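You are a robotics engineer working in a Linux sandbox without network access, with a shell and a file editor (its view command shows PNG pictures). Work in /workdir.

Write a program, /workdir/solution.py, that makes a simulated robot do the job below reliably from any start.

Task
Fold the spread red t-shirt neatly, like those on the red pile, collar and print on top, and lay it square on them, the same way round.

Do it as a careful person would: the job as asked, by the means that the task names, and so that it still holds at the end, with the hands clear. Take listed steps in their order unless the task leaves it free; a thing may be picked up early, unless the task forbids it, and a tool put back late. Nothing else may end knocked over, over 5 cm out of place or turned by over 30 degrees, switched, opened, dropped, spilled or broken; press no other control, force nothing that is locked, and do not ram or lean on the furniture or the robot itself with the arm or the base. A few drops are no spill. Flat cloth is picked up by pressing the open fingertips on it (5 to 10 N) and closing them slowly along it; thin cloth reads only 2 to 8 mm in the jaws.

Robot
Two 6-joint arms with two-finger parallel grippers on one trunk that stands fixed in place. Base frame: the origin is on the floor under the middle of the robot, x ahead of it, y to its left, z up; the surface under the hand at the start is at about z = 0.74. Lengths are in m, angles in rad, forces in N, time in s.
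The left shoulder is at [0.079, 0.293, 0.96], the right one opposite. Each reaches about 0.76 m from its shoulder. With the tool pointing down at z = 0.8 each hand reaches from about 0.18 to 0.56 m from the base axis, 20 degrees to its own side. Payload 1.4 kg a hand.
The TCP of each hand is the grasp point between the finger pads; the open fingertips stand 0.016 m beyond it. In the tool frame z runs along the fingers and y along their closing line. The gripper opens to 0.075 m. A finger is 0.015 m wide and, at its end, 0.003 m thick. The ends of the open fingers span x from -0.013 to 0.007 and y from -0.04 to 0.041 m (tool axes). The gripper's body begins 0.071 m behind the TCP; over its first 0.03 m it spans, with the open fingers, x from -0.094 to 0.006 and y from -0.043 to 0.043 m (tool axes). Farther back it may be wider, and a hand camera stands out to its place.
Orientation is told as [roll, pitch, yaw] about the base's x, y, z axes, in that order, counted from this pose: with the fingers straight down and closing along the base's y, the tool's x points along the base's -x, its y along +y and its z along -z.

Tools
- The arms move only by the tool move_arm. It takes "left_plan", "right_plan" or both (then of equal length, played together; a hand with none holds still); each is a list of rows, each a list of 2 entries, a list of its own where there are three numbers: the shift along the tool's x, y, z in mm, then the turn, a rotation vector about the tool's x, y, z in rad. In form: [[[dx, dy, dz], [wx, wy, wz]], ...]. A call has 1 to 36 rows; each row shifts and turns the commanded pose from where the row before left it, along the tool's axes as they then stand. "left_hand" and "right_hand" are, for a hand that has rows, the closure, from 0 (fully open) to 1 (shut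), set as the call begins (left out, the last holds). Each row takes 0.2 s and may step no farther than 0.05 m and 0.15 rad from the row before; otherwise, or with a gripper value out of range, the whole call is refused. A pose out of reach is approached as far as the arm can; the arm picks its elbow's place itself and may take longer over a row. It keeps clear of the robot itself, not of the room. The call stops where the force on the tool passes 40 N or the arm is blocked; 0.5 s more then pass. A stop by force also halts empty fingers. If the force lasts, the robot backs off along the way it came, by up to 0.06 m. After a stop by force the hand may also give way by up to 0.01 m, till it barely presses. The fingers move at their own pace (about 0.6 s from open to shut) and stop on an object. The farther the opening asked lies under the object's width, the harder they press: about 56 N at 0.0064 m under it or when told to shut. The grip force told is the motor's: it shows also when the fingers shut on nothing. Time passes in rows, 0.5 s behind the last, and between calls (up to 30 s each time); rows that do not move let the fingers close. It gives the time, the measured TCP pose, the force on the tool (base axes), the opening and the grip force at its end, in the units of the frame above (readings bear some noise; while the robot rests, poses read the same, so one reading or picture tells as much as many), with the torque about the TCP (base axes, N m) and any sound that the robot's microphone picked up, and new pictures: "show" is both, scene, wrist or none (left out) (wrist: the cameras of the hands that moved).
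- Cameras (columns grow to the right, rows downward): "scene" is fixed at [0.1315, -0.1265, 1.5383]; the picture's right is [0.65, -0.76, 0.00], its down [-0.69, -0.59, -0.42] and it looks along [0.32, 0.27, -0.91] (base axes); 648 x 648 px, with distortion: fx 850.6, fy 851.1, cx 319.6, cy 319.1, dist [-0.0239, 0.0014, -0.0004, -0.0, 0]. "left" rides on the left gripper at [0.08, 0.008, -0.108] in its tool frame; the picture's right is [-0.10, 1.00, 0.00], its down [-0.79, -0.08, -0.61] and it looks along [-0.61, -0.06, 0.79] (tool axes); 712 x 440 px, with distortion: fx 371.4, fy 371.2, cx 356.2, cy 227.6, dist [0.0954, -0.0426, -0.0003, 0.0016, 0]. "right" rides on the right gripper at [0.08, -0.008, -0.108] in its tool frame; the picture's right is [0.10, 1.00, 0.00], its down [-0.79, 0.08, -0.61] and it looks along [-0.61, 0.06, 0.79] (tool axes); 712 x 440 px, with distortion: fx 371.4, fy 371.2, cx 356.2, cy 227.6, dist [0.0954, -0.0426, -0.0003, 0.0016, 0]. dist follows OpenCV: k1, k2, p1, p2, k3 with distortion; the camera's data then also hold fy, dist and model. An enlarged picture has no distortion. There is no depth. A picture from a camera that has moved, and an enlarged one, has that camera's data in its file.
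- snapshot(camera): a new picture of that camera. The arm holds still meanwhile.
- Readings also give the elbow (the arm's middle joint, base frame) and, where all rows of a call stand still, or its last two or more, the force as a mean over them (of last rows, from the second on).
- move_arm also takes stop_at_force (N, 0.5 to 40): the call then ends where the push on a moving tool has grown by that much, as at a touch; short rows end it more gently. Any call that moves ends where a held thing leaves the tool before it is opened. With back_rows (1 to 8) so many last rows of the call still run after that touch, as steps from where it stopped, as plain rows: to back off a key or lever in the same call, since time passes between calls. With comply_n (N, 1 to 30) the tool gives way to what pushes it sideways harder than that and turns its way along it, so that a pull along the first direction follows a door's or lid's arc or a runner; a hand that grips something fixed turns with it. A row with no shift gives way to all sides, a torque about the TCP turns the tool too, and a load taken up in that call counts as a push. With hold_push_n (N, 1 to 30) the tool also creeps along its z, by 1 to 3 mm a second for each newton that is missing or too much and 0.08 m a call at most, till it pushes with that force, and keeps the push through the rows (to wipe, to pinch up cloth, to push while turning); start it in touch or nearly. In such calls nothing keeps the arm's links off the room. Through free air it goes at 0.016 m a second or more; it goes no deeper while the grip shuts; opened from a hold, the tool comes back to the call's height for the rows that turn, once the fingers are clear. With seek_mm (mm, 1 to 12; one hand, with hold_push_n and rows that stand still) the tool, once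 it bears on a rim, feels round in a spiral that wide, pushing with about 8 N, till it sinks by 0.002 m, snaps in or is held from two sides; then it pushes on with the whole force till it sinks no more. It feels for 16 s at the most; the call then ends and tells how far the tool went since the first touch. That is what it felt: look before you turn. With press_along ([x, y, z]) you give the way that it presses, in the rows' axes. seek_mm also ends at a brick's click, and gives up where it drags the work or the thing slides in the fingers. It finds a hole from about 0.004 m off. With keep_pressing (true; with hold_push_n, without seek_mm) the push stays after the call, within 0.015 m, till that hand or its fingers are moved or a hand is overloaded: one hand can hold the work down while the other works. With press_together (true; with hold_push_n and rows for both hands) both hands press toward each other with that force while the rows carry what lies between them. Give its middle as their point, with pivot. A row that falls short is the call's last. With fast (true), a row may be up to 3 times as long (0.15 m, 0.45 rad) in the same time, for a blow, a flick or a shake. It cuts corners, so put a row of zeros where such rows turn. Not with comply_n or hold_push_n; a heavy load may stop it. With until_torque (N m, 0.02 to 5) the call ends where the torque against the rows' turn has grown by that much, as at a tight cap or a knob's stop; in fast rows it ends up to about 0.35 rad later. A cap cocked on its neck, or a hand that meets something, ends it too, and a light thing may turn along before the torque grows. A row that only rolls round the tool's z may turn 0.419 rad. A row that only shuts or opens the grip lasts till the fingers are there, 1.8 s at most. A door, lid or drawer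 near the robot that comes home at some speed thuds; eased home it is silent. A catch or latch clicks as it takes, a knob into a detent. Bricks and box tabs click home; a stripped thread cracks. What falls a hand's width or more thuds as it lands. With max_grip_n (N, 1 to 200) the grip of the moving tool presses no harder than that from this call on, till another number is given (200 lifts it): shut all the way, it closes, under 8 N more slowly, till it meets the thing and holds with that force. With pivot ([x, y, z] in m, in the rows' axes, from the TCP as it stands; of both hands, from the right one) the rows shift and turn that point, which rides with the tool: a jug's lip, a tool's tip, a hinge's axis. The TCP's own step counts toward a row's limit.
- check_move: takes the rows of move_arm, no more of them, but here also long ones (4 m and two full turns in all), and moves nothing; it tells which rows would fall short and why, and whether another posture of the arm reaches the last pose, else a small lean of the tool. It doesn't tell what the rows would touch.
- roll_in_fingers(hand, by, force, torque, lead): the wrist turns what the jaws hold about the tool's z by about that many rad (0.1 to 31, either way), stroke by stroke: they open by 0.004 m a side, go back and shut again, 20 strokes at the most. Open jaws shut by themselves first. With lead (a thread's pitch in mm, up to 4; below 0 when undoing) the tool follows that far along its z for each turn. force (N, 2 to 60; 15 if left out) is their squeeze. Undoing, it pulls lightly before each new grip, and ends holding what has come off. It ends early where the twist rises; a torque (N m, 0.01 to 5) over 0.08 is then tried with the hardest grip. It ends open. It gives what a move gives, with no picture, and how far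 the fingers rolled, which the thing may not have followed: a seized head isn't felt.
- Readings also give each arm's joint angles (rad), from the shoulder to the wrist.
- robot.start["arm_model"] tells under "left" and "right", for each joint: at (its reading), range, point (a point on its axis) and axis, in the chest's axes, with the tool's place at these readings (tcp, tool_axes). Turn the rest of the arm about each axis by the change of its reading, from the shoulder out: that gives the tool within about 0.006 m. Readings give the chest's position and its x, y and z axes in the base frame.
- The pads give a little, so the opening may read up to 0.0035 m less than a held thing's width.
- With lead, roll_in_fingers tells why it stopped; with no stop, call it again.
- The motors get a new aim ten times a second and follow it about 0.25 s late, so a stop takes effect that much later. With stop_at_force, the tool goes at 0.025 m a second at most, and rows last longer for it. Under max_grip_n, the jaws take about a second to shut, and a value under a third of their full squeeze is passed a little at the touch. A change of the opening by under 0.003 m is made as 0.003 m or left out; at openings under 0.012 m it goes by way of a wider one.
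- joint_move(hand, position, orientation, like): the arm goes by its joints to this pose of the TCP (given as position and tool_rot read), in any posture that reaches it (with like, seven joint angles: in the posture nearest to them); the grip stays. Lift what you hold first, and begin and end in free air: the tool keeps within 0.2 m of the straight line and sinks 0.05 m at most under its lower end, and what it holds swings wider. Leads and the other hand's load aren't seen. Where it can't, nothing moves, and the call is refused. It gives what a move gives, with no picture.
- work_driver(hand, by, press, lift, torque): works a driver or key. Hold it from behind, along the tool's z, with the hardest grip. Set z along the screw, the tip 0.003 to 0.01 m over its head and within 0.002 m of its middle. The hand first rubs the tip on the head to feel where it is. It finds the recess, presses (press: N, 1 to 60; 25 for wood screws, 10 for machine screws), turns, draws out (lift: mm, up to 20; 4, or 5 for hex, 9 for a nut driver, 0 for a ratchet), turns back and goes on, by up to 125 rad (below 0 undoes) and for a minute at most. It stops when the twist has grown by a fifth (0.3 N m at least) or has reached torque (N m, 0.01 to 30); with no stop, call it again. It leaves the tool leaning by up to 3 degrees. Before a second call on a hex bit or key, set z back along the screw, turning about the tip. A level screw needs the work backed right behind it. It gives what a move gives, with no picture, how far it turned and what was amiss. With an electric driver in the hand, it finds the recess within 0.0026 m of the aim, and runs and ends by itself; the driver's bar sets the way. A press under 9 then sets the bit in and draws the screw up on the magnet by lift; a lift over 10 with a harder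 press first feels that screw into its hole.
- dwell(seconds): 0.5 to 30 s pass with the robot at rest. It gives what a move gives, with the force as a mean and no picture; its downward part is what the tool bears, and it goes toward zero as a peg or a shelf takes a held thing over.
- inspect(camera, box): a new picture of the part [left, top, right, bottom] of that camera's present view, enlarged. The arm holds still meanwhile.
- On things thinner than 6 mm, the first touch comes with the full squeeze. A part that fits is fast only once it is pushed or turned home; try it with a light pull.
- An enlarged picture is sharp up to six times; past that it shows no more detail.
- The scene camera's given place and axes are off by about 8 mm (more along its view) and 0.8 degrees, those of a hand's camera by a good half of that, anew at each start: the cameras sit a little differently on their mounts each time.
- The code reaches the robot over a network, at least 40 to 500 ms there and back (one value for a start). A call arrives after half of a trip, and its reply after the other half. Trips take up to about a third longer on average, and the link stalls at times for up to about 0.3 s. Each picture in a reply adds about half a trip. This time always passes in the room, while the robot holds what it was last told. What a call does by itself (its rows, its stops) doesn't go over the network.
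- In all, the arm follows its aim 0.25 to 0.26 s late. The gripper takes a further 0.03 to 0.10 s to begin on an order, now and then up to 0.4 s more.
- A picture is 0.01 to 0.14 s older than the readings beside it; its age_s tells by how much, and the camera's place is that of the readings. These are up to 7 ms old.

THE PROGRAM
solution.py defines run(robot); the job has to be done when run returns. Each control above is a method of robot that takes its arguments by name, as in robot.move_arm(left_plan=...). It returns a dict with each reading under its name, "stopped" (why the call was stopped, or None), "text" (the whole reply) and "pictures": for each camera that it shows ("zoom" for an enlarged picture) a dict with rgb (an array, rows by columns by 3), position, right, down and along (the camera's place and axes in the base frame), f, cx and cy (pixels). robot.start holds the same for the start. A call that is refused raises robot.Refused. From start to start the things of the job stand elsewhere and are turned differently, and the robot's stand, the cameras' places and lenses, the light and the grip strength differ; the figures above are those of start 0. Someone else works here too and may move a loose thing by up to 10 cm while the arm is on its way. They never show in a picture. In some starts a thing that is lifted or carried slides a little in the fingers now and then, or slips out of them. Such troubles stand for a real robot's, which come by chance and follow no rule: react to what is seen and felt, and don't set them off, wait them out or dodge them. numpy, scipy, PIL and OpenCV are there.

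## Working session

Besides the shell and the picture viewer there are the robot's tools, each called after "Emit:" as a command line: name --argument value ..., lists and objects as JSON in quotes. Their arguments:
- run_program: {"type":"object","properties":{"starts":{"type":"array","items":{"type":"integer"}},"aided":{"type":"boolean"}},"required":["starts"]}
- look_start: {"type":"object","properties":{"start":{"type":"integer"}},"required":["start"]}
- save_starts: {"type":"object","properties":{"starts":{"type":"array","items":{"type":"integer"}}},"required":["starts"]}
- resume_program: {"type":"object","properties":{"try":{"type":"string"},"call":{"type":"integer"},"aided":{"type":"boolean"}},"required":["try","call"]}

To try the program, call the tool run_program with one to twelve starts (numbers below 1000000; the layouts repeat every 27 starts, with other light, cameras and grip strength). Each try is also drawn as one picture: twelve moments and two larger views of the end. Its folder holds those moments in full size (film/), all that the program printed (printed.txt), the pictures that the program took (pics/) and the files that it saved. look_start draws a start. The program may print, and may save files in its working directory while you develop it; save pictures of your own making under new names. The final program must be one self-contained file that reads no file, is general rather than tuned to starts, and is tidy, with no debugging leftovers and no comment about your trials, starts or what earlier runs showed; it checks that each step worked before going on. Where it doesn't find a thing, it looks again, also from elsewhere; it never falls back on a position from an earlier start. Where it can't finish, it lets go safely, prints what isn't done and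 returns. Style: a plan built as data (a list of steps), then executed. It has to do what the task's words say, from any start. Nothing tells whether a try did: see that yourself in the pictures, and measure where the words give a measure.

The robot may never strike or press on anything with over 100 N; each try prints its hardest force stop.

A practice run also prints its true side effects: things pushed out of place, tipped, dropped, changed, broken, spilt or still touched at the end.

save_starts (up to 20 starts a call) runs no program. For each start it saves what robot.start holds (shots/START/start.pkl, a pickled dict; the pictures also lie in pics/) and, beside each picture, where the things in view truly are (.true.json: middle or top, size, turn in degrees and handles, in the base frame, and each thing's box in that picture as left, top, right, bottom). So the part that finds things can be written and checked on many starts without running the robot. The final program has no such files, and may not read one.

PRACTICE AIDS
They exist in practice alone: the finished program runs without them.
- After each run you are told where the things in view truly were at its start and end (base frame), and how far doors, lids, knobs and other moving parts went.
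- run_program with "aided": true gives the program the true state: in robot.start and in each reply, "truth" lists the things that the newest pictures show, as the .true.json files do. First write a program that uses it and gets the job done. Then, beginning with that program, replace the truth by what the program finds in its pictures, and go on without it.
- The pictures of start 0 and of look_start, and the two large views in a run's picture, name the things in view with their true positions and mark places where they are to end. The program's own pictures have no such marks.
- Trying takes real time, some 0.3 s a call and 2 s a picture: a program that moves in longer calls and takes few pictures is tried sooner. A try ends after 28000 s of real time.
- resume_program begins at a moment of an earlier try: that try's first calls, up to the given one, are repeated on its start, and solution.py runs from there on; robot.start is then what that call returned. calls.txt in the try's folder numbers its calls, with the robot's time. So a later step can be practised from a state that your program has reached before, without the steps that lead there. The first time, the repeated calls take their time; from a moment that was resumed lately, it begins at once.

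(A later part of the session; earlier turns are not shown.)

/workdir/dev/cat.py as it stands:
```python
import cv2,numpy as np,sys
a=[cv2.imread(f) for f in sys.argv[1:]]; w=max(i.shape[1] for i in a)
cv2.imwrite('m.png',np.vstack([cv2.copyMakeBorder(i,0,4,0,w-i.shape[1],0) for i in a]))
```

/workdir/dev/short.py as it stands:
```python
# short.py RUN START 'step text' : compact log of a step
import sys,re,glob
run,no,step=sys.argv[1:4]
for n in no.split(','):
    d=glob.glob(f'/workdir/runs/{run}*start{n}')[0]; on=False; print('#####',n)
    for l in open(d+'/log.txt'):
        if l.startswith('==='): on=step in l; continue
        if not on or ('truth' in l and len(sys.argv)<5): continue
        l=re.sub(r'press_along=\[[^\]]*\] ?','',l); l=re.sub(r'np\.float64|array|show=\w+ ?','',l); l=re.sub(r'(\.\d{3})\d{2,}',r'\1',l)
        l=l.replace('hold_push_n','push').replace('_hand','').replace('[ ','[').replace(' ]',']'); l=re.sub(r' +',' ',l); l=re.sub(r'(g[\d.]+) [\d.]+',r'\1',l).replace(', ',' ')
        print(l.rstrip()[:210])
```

View /workdir/dev/m.png

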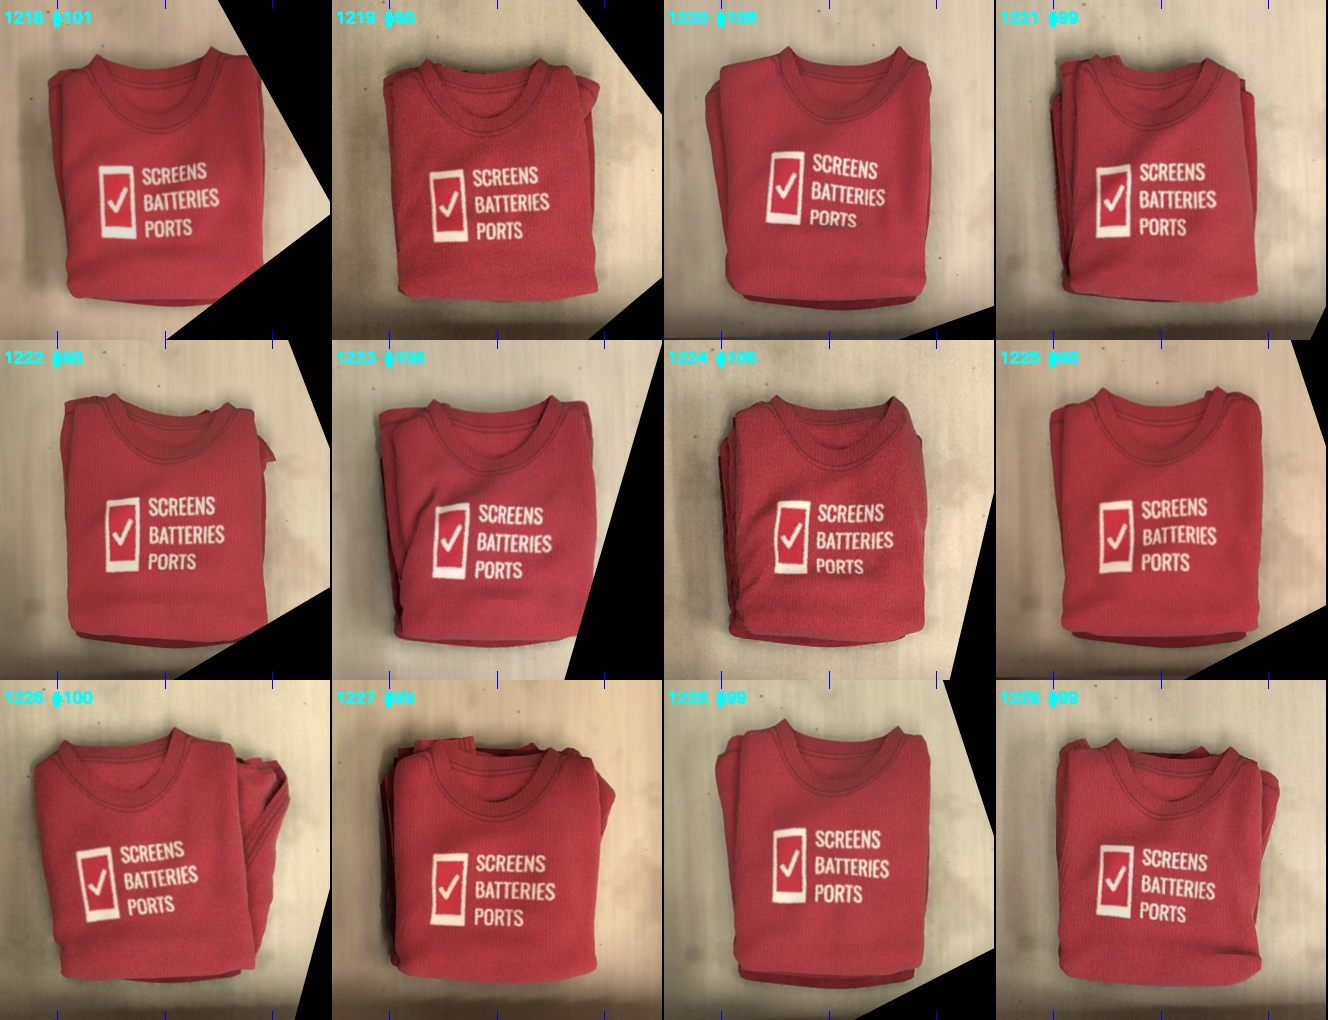

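```bash
cd /workdir/dev; python3 short.py 040 1226,1229,1220 'lay the' | cut -c1-230 | grep -vE "^#(9[6-9]|1[0-9][0-9])" | head -90; grep -h "truth end" ../runs/040_start1226/log.txt | cut -c1-900; python3 stage.py 040 'lay the' look first 6 0.0013 -0.16,0.17,-0.145,0.145
```

```text
##### 1226
#83 [247.3] n=7 l [0.332 0.44 0.952] a[-1.1 0. 0.] F[4 1 0] g0.0051 | r [0.329 -0.442 0.947] a[1.1 -0. 0.] F[-1 1 0] g0.0055
 * found 0.9425 shirt [0.327 0.141 3.16 0.219 0.211 0.041]
 * look 0.0 shirt [0.328 0.14 3.176 0.219 0.213 0.072]
#84 [252.1] n=15 left=0.2 right=0.2 l [0.418 0.223 0.771] a[-1.54 -0.11 0.45] F[2 0 1] g0.0601 | r [0.427 0.065 0.776] a[1.61 0.12 0.45] F[0 0 1] g0.0601
 * approached 0.0 shirt [0.328 0.14 3.176 0.219 0.213 0.072]
 * hover {'left': ([0. 0.]) 'right': ([-0. -0.])} {'left': ([-0.  0.015]) 'right': ([-0.007 -0.032])} shirt [0.328 0.14 3.176 0.219 0.213 0.072]
#85 [254.1] n=1 l [0.418 0.231 0.761] a[-1.54 -0.13 0.45] F[-3 -1 0] g0.0601 | r [0.434 0.073 0.764] a[1.61 0.11 0.45] F[-7 -6 1] g0.0601
#86 [257.0] n=10 push=6 l [0.423 0.23 0.746] a[-1.53 -0.11 0.45] F[-1 1 7] g0.0601 | r [0.436 0.076 0.748] a[1.6 0.1 0.46] F[0 -1 4] g0.0601
#87 [258.7] n=4 push=6 l [0.423 0.23 0.745] a[-1.53 -0.11 0.45] F[-1 0 6] g0.0601 | r [0.435 0.077 0.747] a[1.6 0.1 0.46] F[0 -2 8] g0.0601
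#88 [260.7] n=5 push=6 l [0.422 0.23 0.749] a[-1.51 0.03 0.47] F[0 2 11] g0.0601 | r [0.436 0.078 0.751] a[1.59 -0.03 0.49] F[2 -1 10] g0.0601
#89 [262.4] n=4 push=6 l [0.423 0.23 0.746] a[-1.52 -0.06 0.46] F[-3 0 8] g0.0601 | r [0.436 0.079 0.748] a[1.59 0.06 0.48] F[-4 -3 7] g0.0601
 * level {'left': ([5.795 0.641 2.849]) 'right': ([5.953 -0.21  2.224])} shirt [0.328 0.14 3.176 0.219 0.213 0.072]
#90 [264.7] n=4 push=6 left=1.0 right=1.0 l [0.404 0.226 0.748] a[-1.52 -0.04 0.48] F[2 2 8] g0.0077 | r [0.422 0.087 0.751] a[1.6 0.02 0.52] F[3 0 8] g0.0066
 * pinched {'left': ([-0.073 -0.082]) 'right': ([-0.084 0.058])} {'left': ([-0.062 -0.087]) 'right': ([-0.067 0.066])} shirt [0.335 0.14 3.191 0.219 0.213 0.072]
#91 [266.8] n=2 l [0.401 0.227 0.78] a[-1.52 -0.05 0.49] F[-1 0 -3] g0.0075 | r [0.422 0.082 0.766] a[1.6 0.03 0.51] F[6 6 -2] g0.0066
 * raised 0.0001 shirt [0.335 0.14 3.191 0.219 0.213 0.072]
#92 [269.9] n=9 l [0.424 0.223 1.016] a[-1.52 0.09 0.49] F[-4 -1 -4] g0.0075 | r [0.436 0.072 1.016] a[1.61 -0.28 0.56] F[-2 -3 -3] g0.0064
 * hanging shirt [0.335 0.14 3.191 0.219 0.213 0.072]
#93 [273.7] n=12 l [0.491 -0.048 1.02] a[-1.59 0.38 0.54] F[-6 4 -5] g0.007 | r [0.481 -0.205 1.022] a[1.55 -0.12 0.51] F[-4 1 -3] g0.0064
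 * beyond shirt [0.335 0.14 3.191 0.219 0.213 0.072]
#94 [277.3] n=11 l [0.301 -0.043 0.829] a[-1.6 0.13 0.49] F[3 -4 -2] g0.0073 | r [0.289 -0.198 0.835] a[1.55 -0.11 0.52] F[4 -1 0] g0.0064
 * nearly shirt [0.335 0.14 3.191 0.219 0.213 0.072]
#95 [279.8] n=3 l [0.266 -0.045 0.807] a[-1.58 0.14 0.51] F[1 0 1] g0.0073 | r [0.253 -0.196 0.802] a[1.55 -0.12 0.53] F[2 0 2] g0.0064
 * draped shirt [0.341 -0.124 -0.026 0.219 0.213 0.072]
 * laid shirt [0.341 -0.124 -0.026 0.219 0.213 0.072]
 * found 0.7601 shirt [0.329 -0.124 -0.026 0.229 0.201 0.111]
 * pile shirt [0.328 -0.122 -0.003 0.231 0.213 0.139] pile [0.328 -0.122 -0.003 0.231 0.213 0.139]
 * checked 0.0 0.003 shirt [0.328 -0.122 -0.003 0.231 0.213 0.139]
##### 1229
#83 [220.7] n=7 l [0.329 0.441 0.951] a[-1.1 -0. -0.] F[-3 -2 -1] g0.0053 | r [0.33 -0.439 0.952] a[1.1 0. 0.] F[-5 0 -3] g0.0065
 * found 0.9895 shirt [0.317 0.142 3.185 0.233 0.19 -0.064]
 * look 0.0 shirt [0.317 0.142 3.185 0.234 0.19 -0.065]
#84 [225.0] n=15 left=0.2 right=0.2 l [0.419 0.224 0.773] a[-1.53 -0.11 0.45] F[0 0 2] g0.06 | r [0.429 0.065 0.772] a[1.6 0.11 0.52] F[-4 -2 1] g0.0605
 * approached 0.0 shirt [0.317 0.142 3.185 0.234 0.19 -0.065]
 * hover {'left': ([0. 0.]) 'right': ([0. -0.])} {'left': ([-0.006 0.021]) 'right': ([-0.004 -0.016])} shirt [0.317 0.142 3.185 0.234 0.19 -0.065]
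#85 [226.3] n=1 l [0.421 0.224 0.761] a[-1.53 -0.12 0.45] F[-3 0 0] g0.06 | r [0.428 0.063 0.764] a[1.6 0.11 0.52] F[-1 0 0] g0.0605
#86 [229.0] n=10 push=6 l [0.426 0.224 0.746] a[-1.53 -0.11 0.45] F[-1 1 8] g0.06 | r [0.425 0.062 0.744] a[1.6 0.1 0.52] F[2 0 6] g0.0602
#87 [230.4] n=4 push=6 l [0.426 0.224 0.746] a[-1.53 -0.11 0.45] F[-2 1 9] g0.06 | r [0.425 0.062 0.744] a[1.6 0.1 0.52] F[2 0 7] g0.0602
#88 [232.2] n=5 push=6 l [0.426 0.223 0.749] a[-1.52 0.03 0.46] F[0 2 12] g0.06 | r [0.426 0.065 0.744] a[1.6 -0.04 0.47] F[2 -1 8] g0.0605
#89 [233.7] n=4 push=6 l [0.426 0.223 0.747] a[-1.52 -0.06 0.46] F[-3 1 8] g0.06 | r [0.425 0.065 0.742] a[1.6 -0.01 0.45] F[-3 -3 7] g0.0605
 * level {'left': ([5.743 0.248 2.421]) 'right': ([1.325 -0.892 0.861])} shirt [0.317 0.142 3.185 0.234 0.19 -0.065]
#90 [235.9] n=4 push=6 left=1.0 right=1.0 l [0.41 0.218 0.749] a[-1.52 -0.03 0.48] F[1 0 9] g0.007 | r [0.404 0.072 0.742] a[1.6 -0.02 0.47] F[1 0 7] g0.0065
 * pinched {'left': ([-0.099 -0.074]) 'right': ([-0.092 0.072])} {'left': ([-0.085 -0.077]) 'right': ([-0.083 0.084])} shirt [0.312 0.143 3.149 0.234 0.19 -0.065]
#91 [237.5] n=2 l [0.41 0.215 0.78] a[-1.52 -0.03 0.49] F[3 0 -2] g0.007 | r [0.402 0.071 0.764] a[1.6 -0.03 0.48] F[1 1 -1] g0.0065
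 * raised 0.0 shirt [0.312 0.143 3.149 0.234 0.19 -0.065]
#92 [240.3] n=9 l [0.423 0.225 1.017] a[-1.56 0.1 0.49] F[-4 -1 -2] g0.007 | r [0.424 0.061 1.015] a[1.57 -0.34 0.53] F[-4 -3 -4] g0.0063
 * hanging shirt [0.312 0.143 3.149 0.234 0.19 -0.065]
#93 [243.7] n=12 l [0.491 -0.05 1.02] a[-1.59 0.39 0.54] F[-7 4 -4] g0.0067 | r [0.482 -0.215 1.022] a[1.55 -0.23 0.48] F[1 1 -1] g0.0063
 * beyond shirt [0.312 0.143 3.149 0.234 0.19 -0.065]
#94 [246.8] n=11 l [0.3 -0.047 0.83] a[-1.59 0.11 0.49] F[2 -2 0] g0.0067 | r [0.294 -0.208 0.833] a[1.55 -0.12 0.48] F[4 1 0] g0.0063
 * nearly shirt [0.312 0.143 3.149 0.234 0.19 -0.065]
#95 [248.7] n=4 l [0.261 -0.049 0.806] a[-1.59 0.13 0.51] F[2 -3 0] g0.007 | r [0.254 -0.208 0.804] a[1.55 -0.13 0.48] F[3 -1 0] g0.0063
 * draped shirt [0.341 -0.128 -0.018 0.234 0.19 -0.065]
 * laid shirt [0.341 -0.128 -0.018 0.234 0.19 -0.065]
 * found 0.8734 shirt [0.329 -0.128 -0.018 0.23 0.202 0.115]
 * pile shirt [0.322 -0.126 -0.071 0.228 0.202 0.138] pile [0.322 -0.126 -0.071 0.228 0.202 0.138]
 * checked 0.0 0.003 shirt [0.322 -0.126 -0.071 0.228 0.202 0.138]
##### 1220
#89 [218.7] n=7 l [0.33 0.44 0.95] a[-1.1 -0. 0.] F[-1 -1 1] g0.0056 | r [0.33 -0.441 0.948] a[1.1 -0.01 -0. ] F[-4 2 -1] g0.0059
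 * found 0.9839 shirt [0.322 0.139 3.203 0.233 0.198 0.007]
 * look 0.0 shirt [0.322 0.139 3.203 0.233 0.198 0.009]
#90 [222.8] n=15 left=0.2 right=0.2 l [0.421 0.223 0.772] a[-1.51 -0.11 0.45] F[1 0 1] g0.0596 | r [0.432 0.07 0.779] a[1.63 0.11 0.46] F[2 0 1] g0.0599
 * approached 0.0 shirt [0.322 0.139 3.203 0.233 0.198 0.009]
 * hover {'left': ([0. 0.]) 'right': ([-0. 0.])} {'left': ([-0.006 0.02]) 'right': ([-0.  -0.022])} shirt [0.322 0.139 3.203 0.233 0.198 0.009]
#91 [223.8] n=1 l [0.426 0.224 0.761] a[-1.52 -0.12 0.45] F[-1 1 1] g0.0596 | r [0.426 0.069 0.761] a[1.64 0.12 0.45] F[-1 0 1] g0.0599
#92 [226.4] n=10 push=6 l [0.429 0.222 0.744] a[-1.52 -0.1 0.46] F[0 1 6] g0.0596 | r [0.426 0.07 0.746] a[1.64 0.12 0.45] F[1 0 7] g0.0599
#93 [227.8] n=4 push=6 l [0.429 0.222 0.744] a[-1.51 -0.1 0.46] F[1 1 8] g0.0596 | r [0.426 0.07 0.746] a[1.64 0.12 0.45] F[0 -1 7] g0.0599
#94 [229.4] n=5 push=6 l [0.429 0.222 0.747] a[-1.5 0.04 0.47] F[0 2 10] g0.0596 | r [0.427 0.073 0.75] a[1.63 -0.04 0.47] F[1 -2 10] g0.0602
#95 [230.8] n=4 push=6 l [0.428 0.222 0.744] a[-1.5 -0.06 0.46] F[-1 1 7] g0.0596 | r [0.426 0.073 0.746] a[1.63 0.08 0.46] F[-3 -3 7] g0.0602
 * level {'left': ([5.583 -0.25  1.447]) 'right': ([6.686 -0.267 1.856])} shirt [0.322 0.139 3.203 0.233 0.198 0.009]
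 * pinched {'left': ([-0.092 -0.072]) 'right': ([-0.083 0.064])} {'left': ([-0.081 -0.077]) 'right': ([-0.071 0.075])} shirt [0.322 0.14 3.188 0.233 0.198 0.009]
 * raised 0.0 shirt [0.322 0.14 3.188 0.233 0.198 0.009]
 * hanging shirt [0.322 0.14 3.188 0.233 0.198 0.009]
 * beyond shirt [0.322 0.14 3.188 0.233 0.198 0.009]
 * nearly shirt [0.322 0.14 3.188 0.233 0.198 0.009]
 * draped shirt [0.334 -0.126 -0.019 0.233 0.198 0.009]
 * laid shirt [0.334 -0.126 -0.019 0.233 0.198 0.009]
 * found 0.8417 shirt [0.322 -0.125 -0.019 0.23 0.199 0.137]
 * pile shirt [0.321 -0.119 0.022 0.232 0.209 0.155] pile [0.321 -0.119 0.022 0.232 0.209 0.155]
 * checked 0.0 0.003 shirt [0.321 -0.119 0.022 0.232 0.209 0.155]
    truth end {'name': 'small red t-shirt', 'centre': [0.335, -0.398, 0.791], 'corners': [[0.228, -0.5, 0.793], [0.447, -0.538, 0.761], [0.437, -0.283, 0.782], [0.227, -0.303, 0.797]], 'top_z': 0.81, 'own_corners': [[0.451, -0.348, 0.787], [0.439, -0.532, 0.758], [0.369, -0.338, 0.791], [0.361, -0.444, 0.791]], 'lies_open': 0.31, 'neck': [0.457, -0.372, 0.785]}
```

View /workdir/dev/m.png

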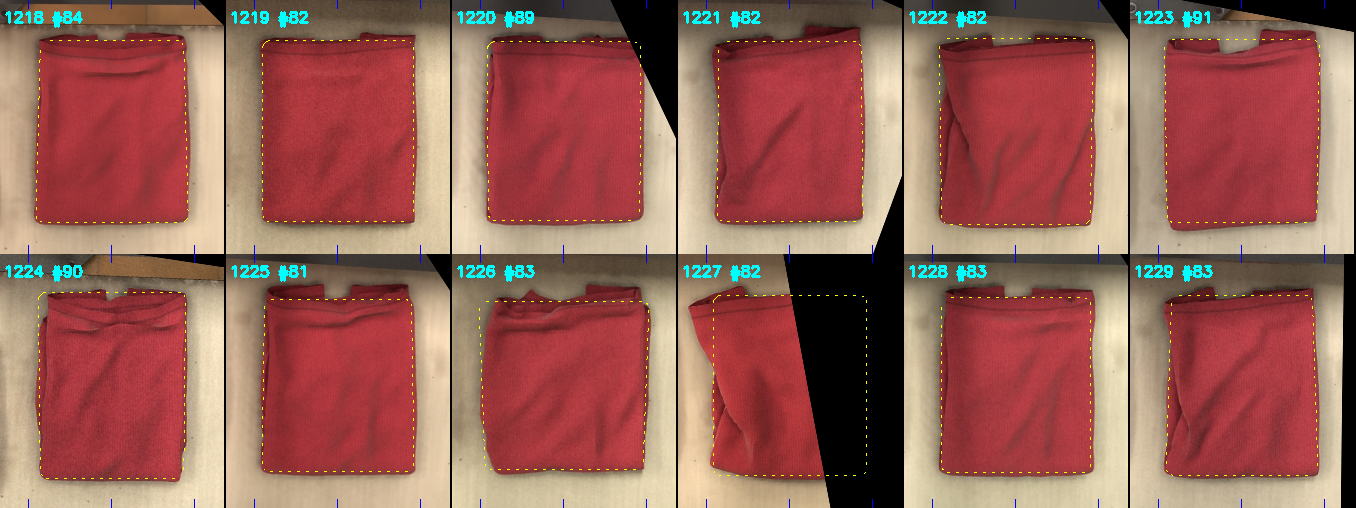

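```bash
cd /workdir/dev; python3 stage.py 040 'fold the left' look last 12 0.002 -0.03,0.53,-0.13,0.13; cp m.png m1.png; python3 stage.py 040 'slide  collar' look last 12 0.002 -0.03,0.53,-0.13,0.13 2>&1 | tail -1; cp m.png m3.png;  python3 stage.py 040 'fold the hem' look last 12 0.002 -0.16,0.17,-0.13,0.13; cp m.png m2.png; python3 cat.py m1.png m2.png; grep -h "===" ../runs/040_start1226/log.txt; cat stage.py
```

```text
=== find the shirt and the pile
=== slide side in
=== fold the right side in
=== slide side in
=== fold the left side in
=== slide  collar
=== fold the hem up to the collar
=== slide h hands
=== push the pile within reach of both hands
=== lay the shirt on the pile
=== push the pile back
=== take the hands away
# stage.py RUN 'step text' what which(first|last) cols res box [cam]
from lib import *
run,step,what,which,cols,res,box=sys.argv[1:8]; cam=sys.argv[8] if len(sys.argv)>8 else 'scene'
box=[float(v) for v in box.split(',')]; res=float(res); ims=[]
for d in dirs(run):
    g=code(d+'/solution.py')
    for st in step.split('|'):
        cur=None; sel=[]
        for nt in notes(d):
            if nt['what'].startswith('==='): cur=nt['what']
            elif st in cur and nt['what']==what: sel.append(nt)
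        if not sel: continue
        for nt in (sel if which=='all' else [sel[0 if which=='first' else -1]]):
            e=eyes(g,d,nt); s=shape(g,nt['shapes'][0]); n=nt['n']
            while not os.path.exists(f'{d}/v/{n:03d}_{cam}.png'): n-=1
            v=[v for v in views(e,d,n) if v.name==cam][0]
            im,P=rect(v,s.values[:2],s.heading,box,np.mean(s.heights),res); im=bright(im)
            if not os.environ.get('BARE'):
                dist=s.distance(P.reshape(-1,2)).reshape(P.shape[:2]); edge=(np.abs(dist)<res*0.5)&((np.indices(dist.shape).sum(0)//3)%3==0); im[edge]=(0,255,255)
            for c in (-0.1075,0,0.1075):
                x=int((box[3]-c)/res); cv2.line(im,(x,0),(x,8),(255,0,0),1); cv2.line(im,(x,im.shape[0]-9),(x,im.shape[0]),(255,0,0),1)
            cv2.putText(im,f'{no(d)} #{n}',(3,22),0,.5,(255,255,0),2); ims.append(im)
tile(ims,int(cols))
```

View /workdir/dev/m.png

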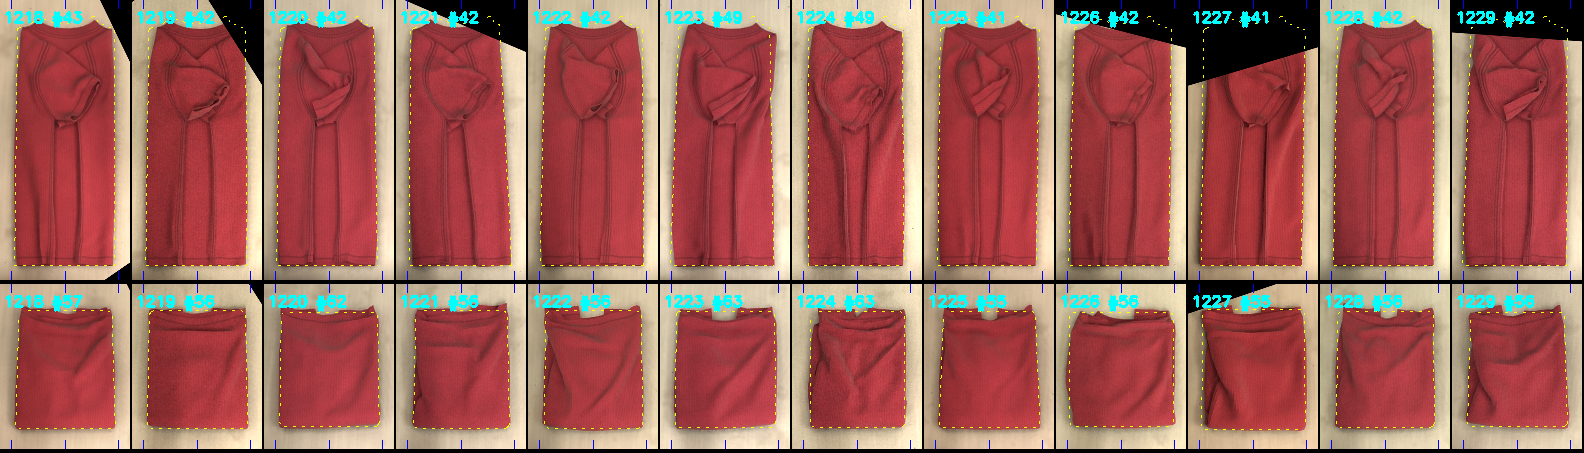

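```bash
cd /workdir/dev; python3 span.py 040 'fold the hem' | cut -c1-250; cat span.py; python3 short.py 040 1222,1226,1227,1218 'fold the hem' | cut -c1-200 | grep -vE "push=6 l|approached|found"; BARE=1 python3 stage.py 040 'fold the hem' over last 6 0.0015 0.15,0.55,-0.17,0.17
```

```text
1218 spans [151, 151, 146, 141, 138, 140, 159, 163, 163] gaps (0.0029, 0.0032) (0.0029, 0.0032) (0.0029, 0.0032) Fy [[0, 2], [3, 1], [2, 0]]
1219 spans [170, 170, 167, 162, 158, 154, 177, 180, 181] gaps (0.0038, 0.0021) (0.0038, 0.0021) (0.0038, 0.0021) Fy [[0, 0], [3, 1], [0, 0]]
1220 spans [170, 171, 166, 160, 154, 152, 178, 185, 184] gaps (0.0039, 0.0031) (0.0039, 0.0031) (0.0036, 0.0031) Fy [[-3, 0], [1, -1], [2, 1]]
1221 spans [156, 156, 154, 151, 144, 145, 163, 163, 165] gaps (0.0034, 0.0034) (0.0034, 0.0034) (0.0034, 0.0034) Fy [[0, 0], [2, 0], [2, -1]]
1222 spans [171, 172, 167, 161, 155, 154, 181, 182, 182] gaps (0.0025, 0.0031) (0.0025, 0.0031) (0.0025, 0.0031) Fy [[0, 1], [2, 0], [2, -1]]
1223 spans [149, 149, 145, 142, 135, 135, 159, 160, 162] gaps (0.0032, 0.0032) (0.0032, 0.0032) (0.0032, 0.0032) Fy [[1, 0], [1, 1], [1, -1]]
1224 spans [143, 143, 137, 132, 124, 120, 147, 153, 156] gaps (0.0036, 0.0032) (0.0036, 0.0032) (0.0036, 0.0032) Fy [[-1, 0], [1, 2], [1, 1]]
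1225 spans [152, 152, 145, 142, 137, 139, 161, 163, 162] gaps (0.003, 0.0033) (0.0026, 0.0033) (0.0026, 0.0033) Fy [[-3, 0], [4, 0], [-2, 0]]
1226 spans [149, 149, 141, 137, 126, 127, 156, 160, 162] gaps (0.0035, 0.0033) (0.0035, 0.0033) (0.0035, 0.0033) Fy [[-1, 0], [1, -1], [0, 0]]
1227 spans [159, 159, 157, 152, 144, 143, 170, 171, 173] gaps (0.0032, 0.0031) (0.0032, 0.0031) (0.0032, 0.0031) Fy [[-2, 1], [2, 1], [2, 1]]
1228 spans [157, 157, 150, 145, 138, 136, 164, 165, 165] gaps (0.0035, 0.0027) (0.0035, 0.0027) (0.0035, 0.0027) Fy [[-1, 1], [3, 0], [0, 0]]
1229 spans [159, 159, 156, 152, 149, 146, 161, 167, 169] gaps (0.0037, 0.0032) (0.0037, 0.0032) (0.0037, 0.0032) Fy [[0, -1], [3, 1], [-2, 0]]
import re,sys,glob,numpy as np
from lib import dirs,no
step=sys.argv[2]
for d in dirs(sys.argv[1]):
    on=False; rows=[]
    for l in open(d+'/log.txt'):
        if l.startswith('==='): on=step in l; continue
        if not on: continue
        m=re.findall(r'([lr]) \[([^\]]*)\] a\[([^\]]*)\] F\[([^\]]*)\] g([\d.]+)',l)
        if l.startswith('#') and len(m)==2:
            P=[np.array(x[1].split(),float) for x in m]; rows.append((np.linalg.norm((P[0]-P[1])[:2]),float(m[0][4]),float(m[1][4]),[int(x[3].split(',')[1]) for x in m]))
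        if '* pinched' in l: k=len(rows)-1
    print(no(d),'spans',[round(1000*r[0]) for r in rows[k-4:k+5]],'gaps',rows[k][1:3],rows[k+2][1:3],rows[k+3][1:3],'Fy',[r[3] for r in rows[k+1:k+4]])
##### 1222
#43 [112.1] n=13 left=0.47 right=0.47 l [0.24 0.04 0.766] a[-1.53 0.11 0.44] F[-1 0 4] g0.04 | r [0.246 -0.135 0.766] a[1.61 -0.11 0.45] F[1 -1 3] g0.04
 * hover {'left': ([0.001 -0. ]) 'right': ([0.003 -0. ])} {'left': ([-0.001 -0.017]) 'right': ([-0.  0.015])} shirt [0.238 -0.051 0.034 0.107 0.096 0.1 0.097]
#44 [113.5] n=1 l [0.242 0.039 0.756] a[-1.5 0.11 0.42] F[-1 3 2] g0.04 | r [0.249 -0.138 0.755] a[1.61 -0.1 0.44] F[-1 0 2] g0.04
 * level {'left': ([0.974 0.277 0.531]) 'right': ([0.424 0.539 0.923])} shirt [0.238 -0.051 0.034 0.107 0.096 0.1 0.097]
 * pinched {'left': ([0.039 0.076]) 'right': ([0.038 -0.079])} {'left': ([0.049 0.085]) 'right': ([0.049 -0.087])} shirt [0.22 -0.052 0.036 0.107 0.096 0.1 0.097]
#50 [124.6] n=2 l [0.258 0.024 0.773] a[-1.49 0.04 0.48] F[0 0 -3] g0.0025 | r [0.265 -0.13 0.777] a[1.61 -0.04 0.49] F[0 1 -3] g0.0031
#51 [128.5] n=15 l [0.359 0.039 0.955] a[-1.54 0. 0.49] F[-5 2 -2] g0.0025 | r [0.365 -0.142 0.956] a[1.61 -0.01 0.49] F[-4 0 -2] g0.0031
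 * lifted shirt [0.078 -0.058 0.036 0.107 0.096 0.1 0.097]
#52 [131.9] n=11 l [0.519 0.045 0.794] a[-1.54 0.19 0.48] F[-6 2 0] g0.0025 | r [0.525 -0.137 0.795] a[1.61 -0.19 0.49] F[-5 -1 0] g0.0031
 * over shirt [0.076 -0.063 0.037 0.107 0.096 0.1 0.097]
#53 [133.8] n=4 l [0.552 0.042 0.77] a[-1.54 0.21 0.48] F[-8 1 1] g0.0025 | r [0.558 -0.14 0.771] a[1.61 -0.2 0.49] F[-7 0 0] g0.0031
#54 [135.3] n=4 left=0.6 right=0.6 l [0.574 0.046 0.775] a[-1.54 0.22 0.48] F[-8 3 0] g0.0304 | r [0.582 -0.142 0.777] a[1.6 -0.21 0.49] F[-9 -1 0] g0.0301
#55 [136.7] n=3 l [0.582 0.047 0.863] a[-1.52 0.3 0.52] F[7 -2 0] g0.0304 | r [0.59 -0.145 0.864] a[1.59 -0.25 0.49] F[4 1 -1] g0.0301
#56 [139.7] n=11 l [0.328 0.44 0.952] a[-1.09 0. -0. ] F[-1 -1 -2] g0.0304 | r [0.33 -0.44 0.95] a[1.1 -0. -0.] F[-1 1 -1] g0.0301
 * look 0.0 shirt [0.467 -0.052 0.065 0.235 0.194 -0.036]
##### 1226
#43 [126.3] n=16 left=0.47 right=0.47 l [0.244 0.041 0.767] a[-1.9 0.12 0.87] F[-1 1 3] g0.0398 | r [0.245 -0.127 0.766] a[1.59 -0.11 0.48] F[-2 1 2] g0.0403
 * hover {'left': ([-0. 0.]) 'right': ([-0.002 -0. ])} {'left': ([-0.012 -0.03]) 'right': ([-0.001 0.02])} shirt [0.235 -0.047 0.033 0.105 0.095 0.095 0.1 ]
#44 [128.8] n=4 l [0.227 0.03 0.756] a[-2.3 0.1 0.81] F[-3 2 1] g0.0398 | r [0.24 -0.122 0.756] a[1.46 -0.11 0.21] F[0 -2 2] g0.0403
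 * level {'left': ([2.907 0.096 0.2 ]) 'right': ([1.926 -0.013 0.587])} shirt [0.235 -0.047 0.033 0.105 0.095 0.095 0.1 ]
 * pinched {'left': ([0.014 0.057]) 'right': ([0.028 -0.069])} {'left': ([0.028 0.074]) 'right': ([0.037 -0.075])} shirt [0.222 -0.051 0.041 0.105 0.095 0.095 0.1 ]
#50 [142.0] n=2 l [0.232 0.004 0.779] a[-2.39 0.13 0.79] F[1 -1 -2] g0.0035 | r [0.257 -0.121 0.78] a[1.45 -0.08 0.22] F[0 0 -2] g0.0033
#51 [146.9] n=19 l [0.359 0.028 0.954] a[-1.54 0.01 0.8] F[-5 1 -2] g0.0035 | r [0.365 -0.128 0.955] a[1.61 -0. 0.23] F[-4 -1 -3] g0.0033
 * lifted shirt [0.086 -0.057 0.044 0.105 0.095 0.095 0.1 ]
#52 [150.8] n=11 l [0.527 0.039 0.794] a[-1.53 0.2 0.78] F[-4 0 1] g0.0035 | r [0.536 -0.121 0.797] a[1.62 -0.2 0.23] F[-6 0 -1] g0.0033
 * over shirt [0.086 -0.058 0.047 0.105 0.095 0.095 0.1 ]
#53 [153.2] n=4 l [0.561 0.041 0.772] a[-1.52 0.2 0.8] F[-3 0 1] g0.0035 | r [0.566 -0.121 0.77] a[1.62 -0.2 0.22] F[-6 -2 0] g0.0033
#54 [155.0] n=4 left=0.6 right=0.6 l [0.584 0.044 0.777] a[-1.52 0.21 0.79] F[-8 2 2] g0.0295 | r [0.588 -0.121 0.776] a[1.62 -0.21 0.22] F[-9 -2 0] g0.0304
#55 [156.6] n=3 l [0.592 0.043 0.866] a[-1.52 0.21 0.79] F[-4 1 0] g0.0295 | r [0.597 -0.118 0.865] a[1.62 -0.3 0.25] F[8 3 1] g0.0304
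#56 [159.8] n=11 l [0.327 0.442 0.951] a[-1.1 -0. -0.01] F[2 0 -2] g0.0295 | r [0.331 -0.443 0.954] a[1.1 -0.01 -0.01] F[0 0 -1] g0.0304
 * look 0.0 shirt [0.473 -0.032 0.07 0.229 0.208 0.005]
##### 1227
#42 [121.1] n=13 left=0.47 right=0.47 l [0.244 0.039 0.768] a[-1.55 0.11 0.45] F[0 1 2] g0.0398 | r [0.244 -0.127 0.765] a[1.6 -0.1 0.45] F[-2 -1 3] g0.0398
 * hover {'left': ([-0.003 -0. ]) 'right': ([-0.002 0.006])} {'left': ([-0.001 -0.021]) 'right': ([-0.  0.014])} shirt [0.24 -0.048 0.02 0.104 0.1 0.095 0.103]
#43 [122.7] n=1 l [0.241 0.034 0.757] a[-1.47 0.12 0.37] F[-1 4 1] g0.0398 | r [0.246 -0.125 0.756] a[1.59 -0.11 0.45] F[1 0 1] g0.0398
 * level {'left': ([0.859 0.509 1.041]) 'right': ([1.671 0.133 0.668])} shirt [0.24 -0.048 0.02 0.104 0.1 0.095 0.103]
 * pinched {'left': ([0.014 0.076]) 'right': ([0.015 -0.069])} {'left': ([0.024 0.083]) 'right': ([0.025 -0.081])} shirt [0.24 -0.049 0.022 0.104 0.1 0.095 0.103]
#49 [134.8] n=2 l [0.255 0.027 0.773] a[-1.46 0.04 0.39] F[1 -2 -1] g0.0032 | r [0.259 -0.116 0.78] a[1.58 -0.06 0.49] F[2 1 -2] g0.0031
#50 [138.9] n=15 l [0.361 0.038 0.957] a[-1.55 0.01 0.41] F[-5 2 -3] g0.0032 | r [0.364 -0.132 0.957] a[1.59 -0. 0.5] F[-5 1 -3] g0.0031
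 * lifted shirt [0.08 -0.06 0.019 0.104 0.1 0.095 0.103]
#51 [142.7] n=11 l [0.523 0.032 0.794] a[-1.56 0.19 0.4] F[-8 2 0] g0.0032 | r [0.527 -0.139 0.793] a[1.6 -0.19 0.49] F[-6 1 0] g0.0031
 * over shirt [0.086 -0.064 0.018 0.104 0.1 0.095 0.103]
#52 [144.9] n=4 l [0.565 0.029 0.771] a[-1.55 0.28 0.41] F[-7 1 0] g0.0032 | r [0.568 -0.144 0.772] a[1.59 -0.2 0.5] F[-6 0 1] g0.0031
#53 [146.6] n=4 left=0.6 right=0.6 l [0.586 0.035 0.774] a[-1.54 0.35 0.42] F[-9 3 2] g0.0303 | r [0.592 -0.148 0.778] a[1.59 -0.22 0.49] F[-9 -1 -1] g0.0299
#54 [148.0] n=3 l [0.594 0.037 0.86] a[-1.53 0.43 0.46] F[7 -3 0] g0.0303 | r [0.601 -0.149 0.867] a[1.56 -0.31 0.5] F[-2 0 0] g0.0299
#55 [151.1] n=11 l [0.33 0.443 0.953] a[-1.09 0.01 -0.01] F[1 0 0] g0.0303 | r [0.329 -0.44 0.949] a[1.1 -0. -0.01] F[3 0 0] g0.0299
 * look 0.0 shirt [0.482 -0.05 -0.017 0.24 0.205 -0.015]
##### 1218
#44 [106.2] n=13 left=0.47 right=0.47 l [0.243 0.034 0.764] a[-1.53 0.1 0.56] F[0 -1 0] g0.04 | r [0.248 -0.133 0.766] a[1.62 -0.11 0.44] F[1 -1 3] g0.0403
 * hover {'left': ([-0. 0.]) 'right': ([-0.001 0.004])} {'left': ([-0.  -0.025]) 'right': ([-0.001 0.019])} shirt [0.239 -0.05 0.043 0.102 0.096 0.098 0.097]
#45 [107.8] n=3 l [0.242 0.026 0.758] a[-1.46 0.11 0.14] F[-2 4 1] g0.04 | r [0.248 -0.126 0.756] a[1.62 -0.11 0.6] F[-1 0 1] g0.0403
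 * level {'left': ([1.269 -0.303 0.121]) 'right': ([1.045 0.036 -0.202])} shirt [0.239 -0.05 0.043 0.102 0.096 0.098 0.097]
 * pinched {'left': ([0.033 0.068]) 'right': ([0.033 -0.07])} {'left': ([0.042 0.075]) 'right': ([0.041 -0.079])} shirt [0.224 -0.045 0.027 0.102 0.096 0.098 0.097]
#51 [118.2] n=2 l [0.257 0.025 0.772] a[-1.46 0.07 0.15] F[0 0 -2] g0.0029 | r [0.26 -0.115 0.782] a[1.61 -0.08 0.66] F[3 2 -3] g0.0032
#52 [122.0] n=15 l [0.362 0.037 0.958] a[-1.55 0. 0.17] F[-5 3 -3] g0.0029 | r [0.364 -0.122 0.958] a[1.61 -0. 0.67] F[-5 1 -2] g0.0032
 * lifted shirt [0.084 -0.05 0.029 0.102 0.096 0.098 0.097]
#53 [125.2] n=11 l [0.531 0.042 0.795] a[-1.55 0.2 0.17] F[-6 2 0] g0.0029 | r [0.533 -0.121 0.796] a[1.6 -0.19 0.67] F[-5 0 1] g0.0032
 * over shirt [0.084 -0.052 0.028 0.102 0.096 0.098 0.097]
#54 [126.9] n=4 l [0.561 0.041 0.771] a[-1.54 0.27 0.17] F[-2 0 -1] g0.0029 | r [0.564 -0.122 0.77] a[1.6 -0.2 0.67] F[-7 0 2] g0.0032
#55 [128.4] n=4 left=0.6 right=0.6 l [0.581 0.048 0.775] a[-1.56 0.32 0.18] F[1 -1 0] g0.0299 | r [0.589 -0.126 0.774] a[1.6 -0.21 0.66] F[-5 0 0] g0.0302
#56 [129.6] n=3 l [0.587 0.052 0.861] a[-1.57 0.39 0.21] F[-2 2 -2] g0.0299 | r [0.595 -0.128 0.862] a[1.59 -0.22 0.66] F[0 0 -1] g0.0302
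#57 [132.5] n=11 l [0.329 0.44 0.953] a[-1.1 0.01 -0.01] F[-2 -1 -2] g0.0299 | r [0.33 -0.438 0.953] a[1.1 -0. -0.01] F[3 0 1] g0.0302
 * look 0.0 shirt [0.475 -0.043 0.04 0.235 0.192 -0.057]
```

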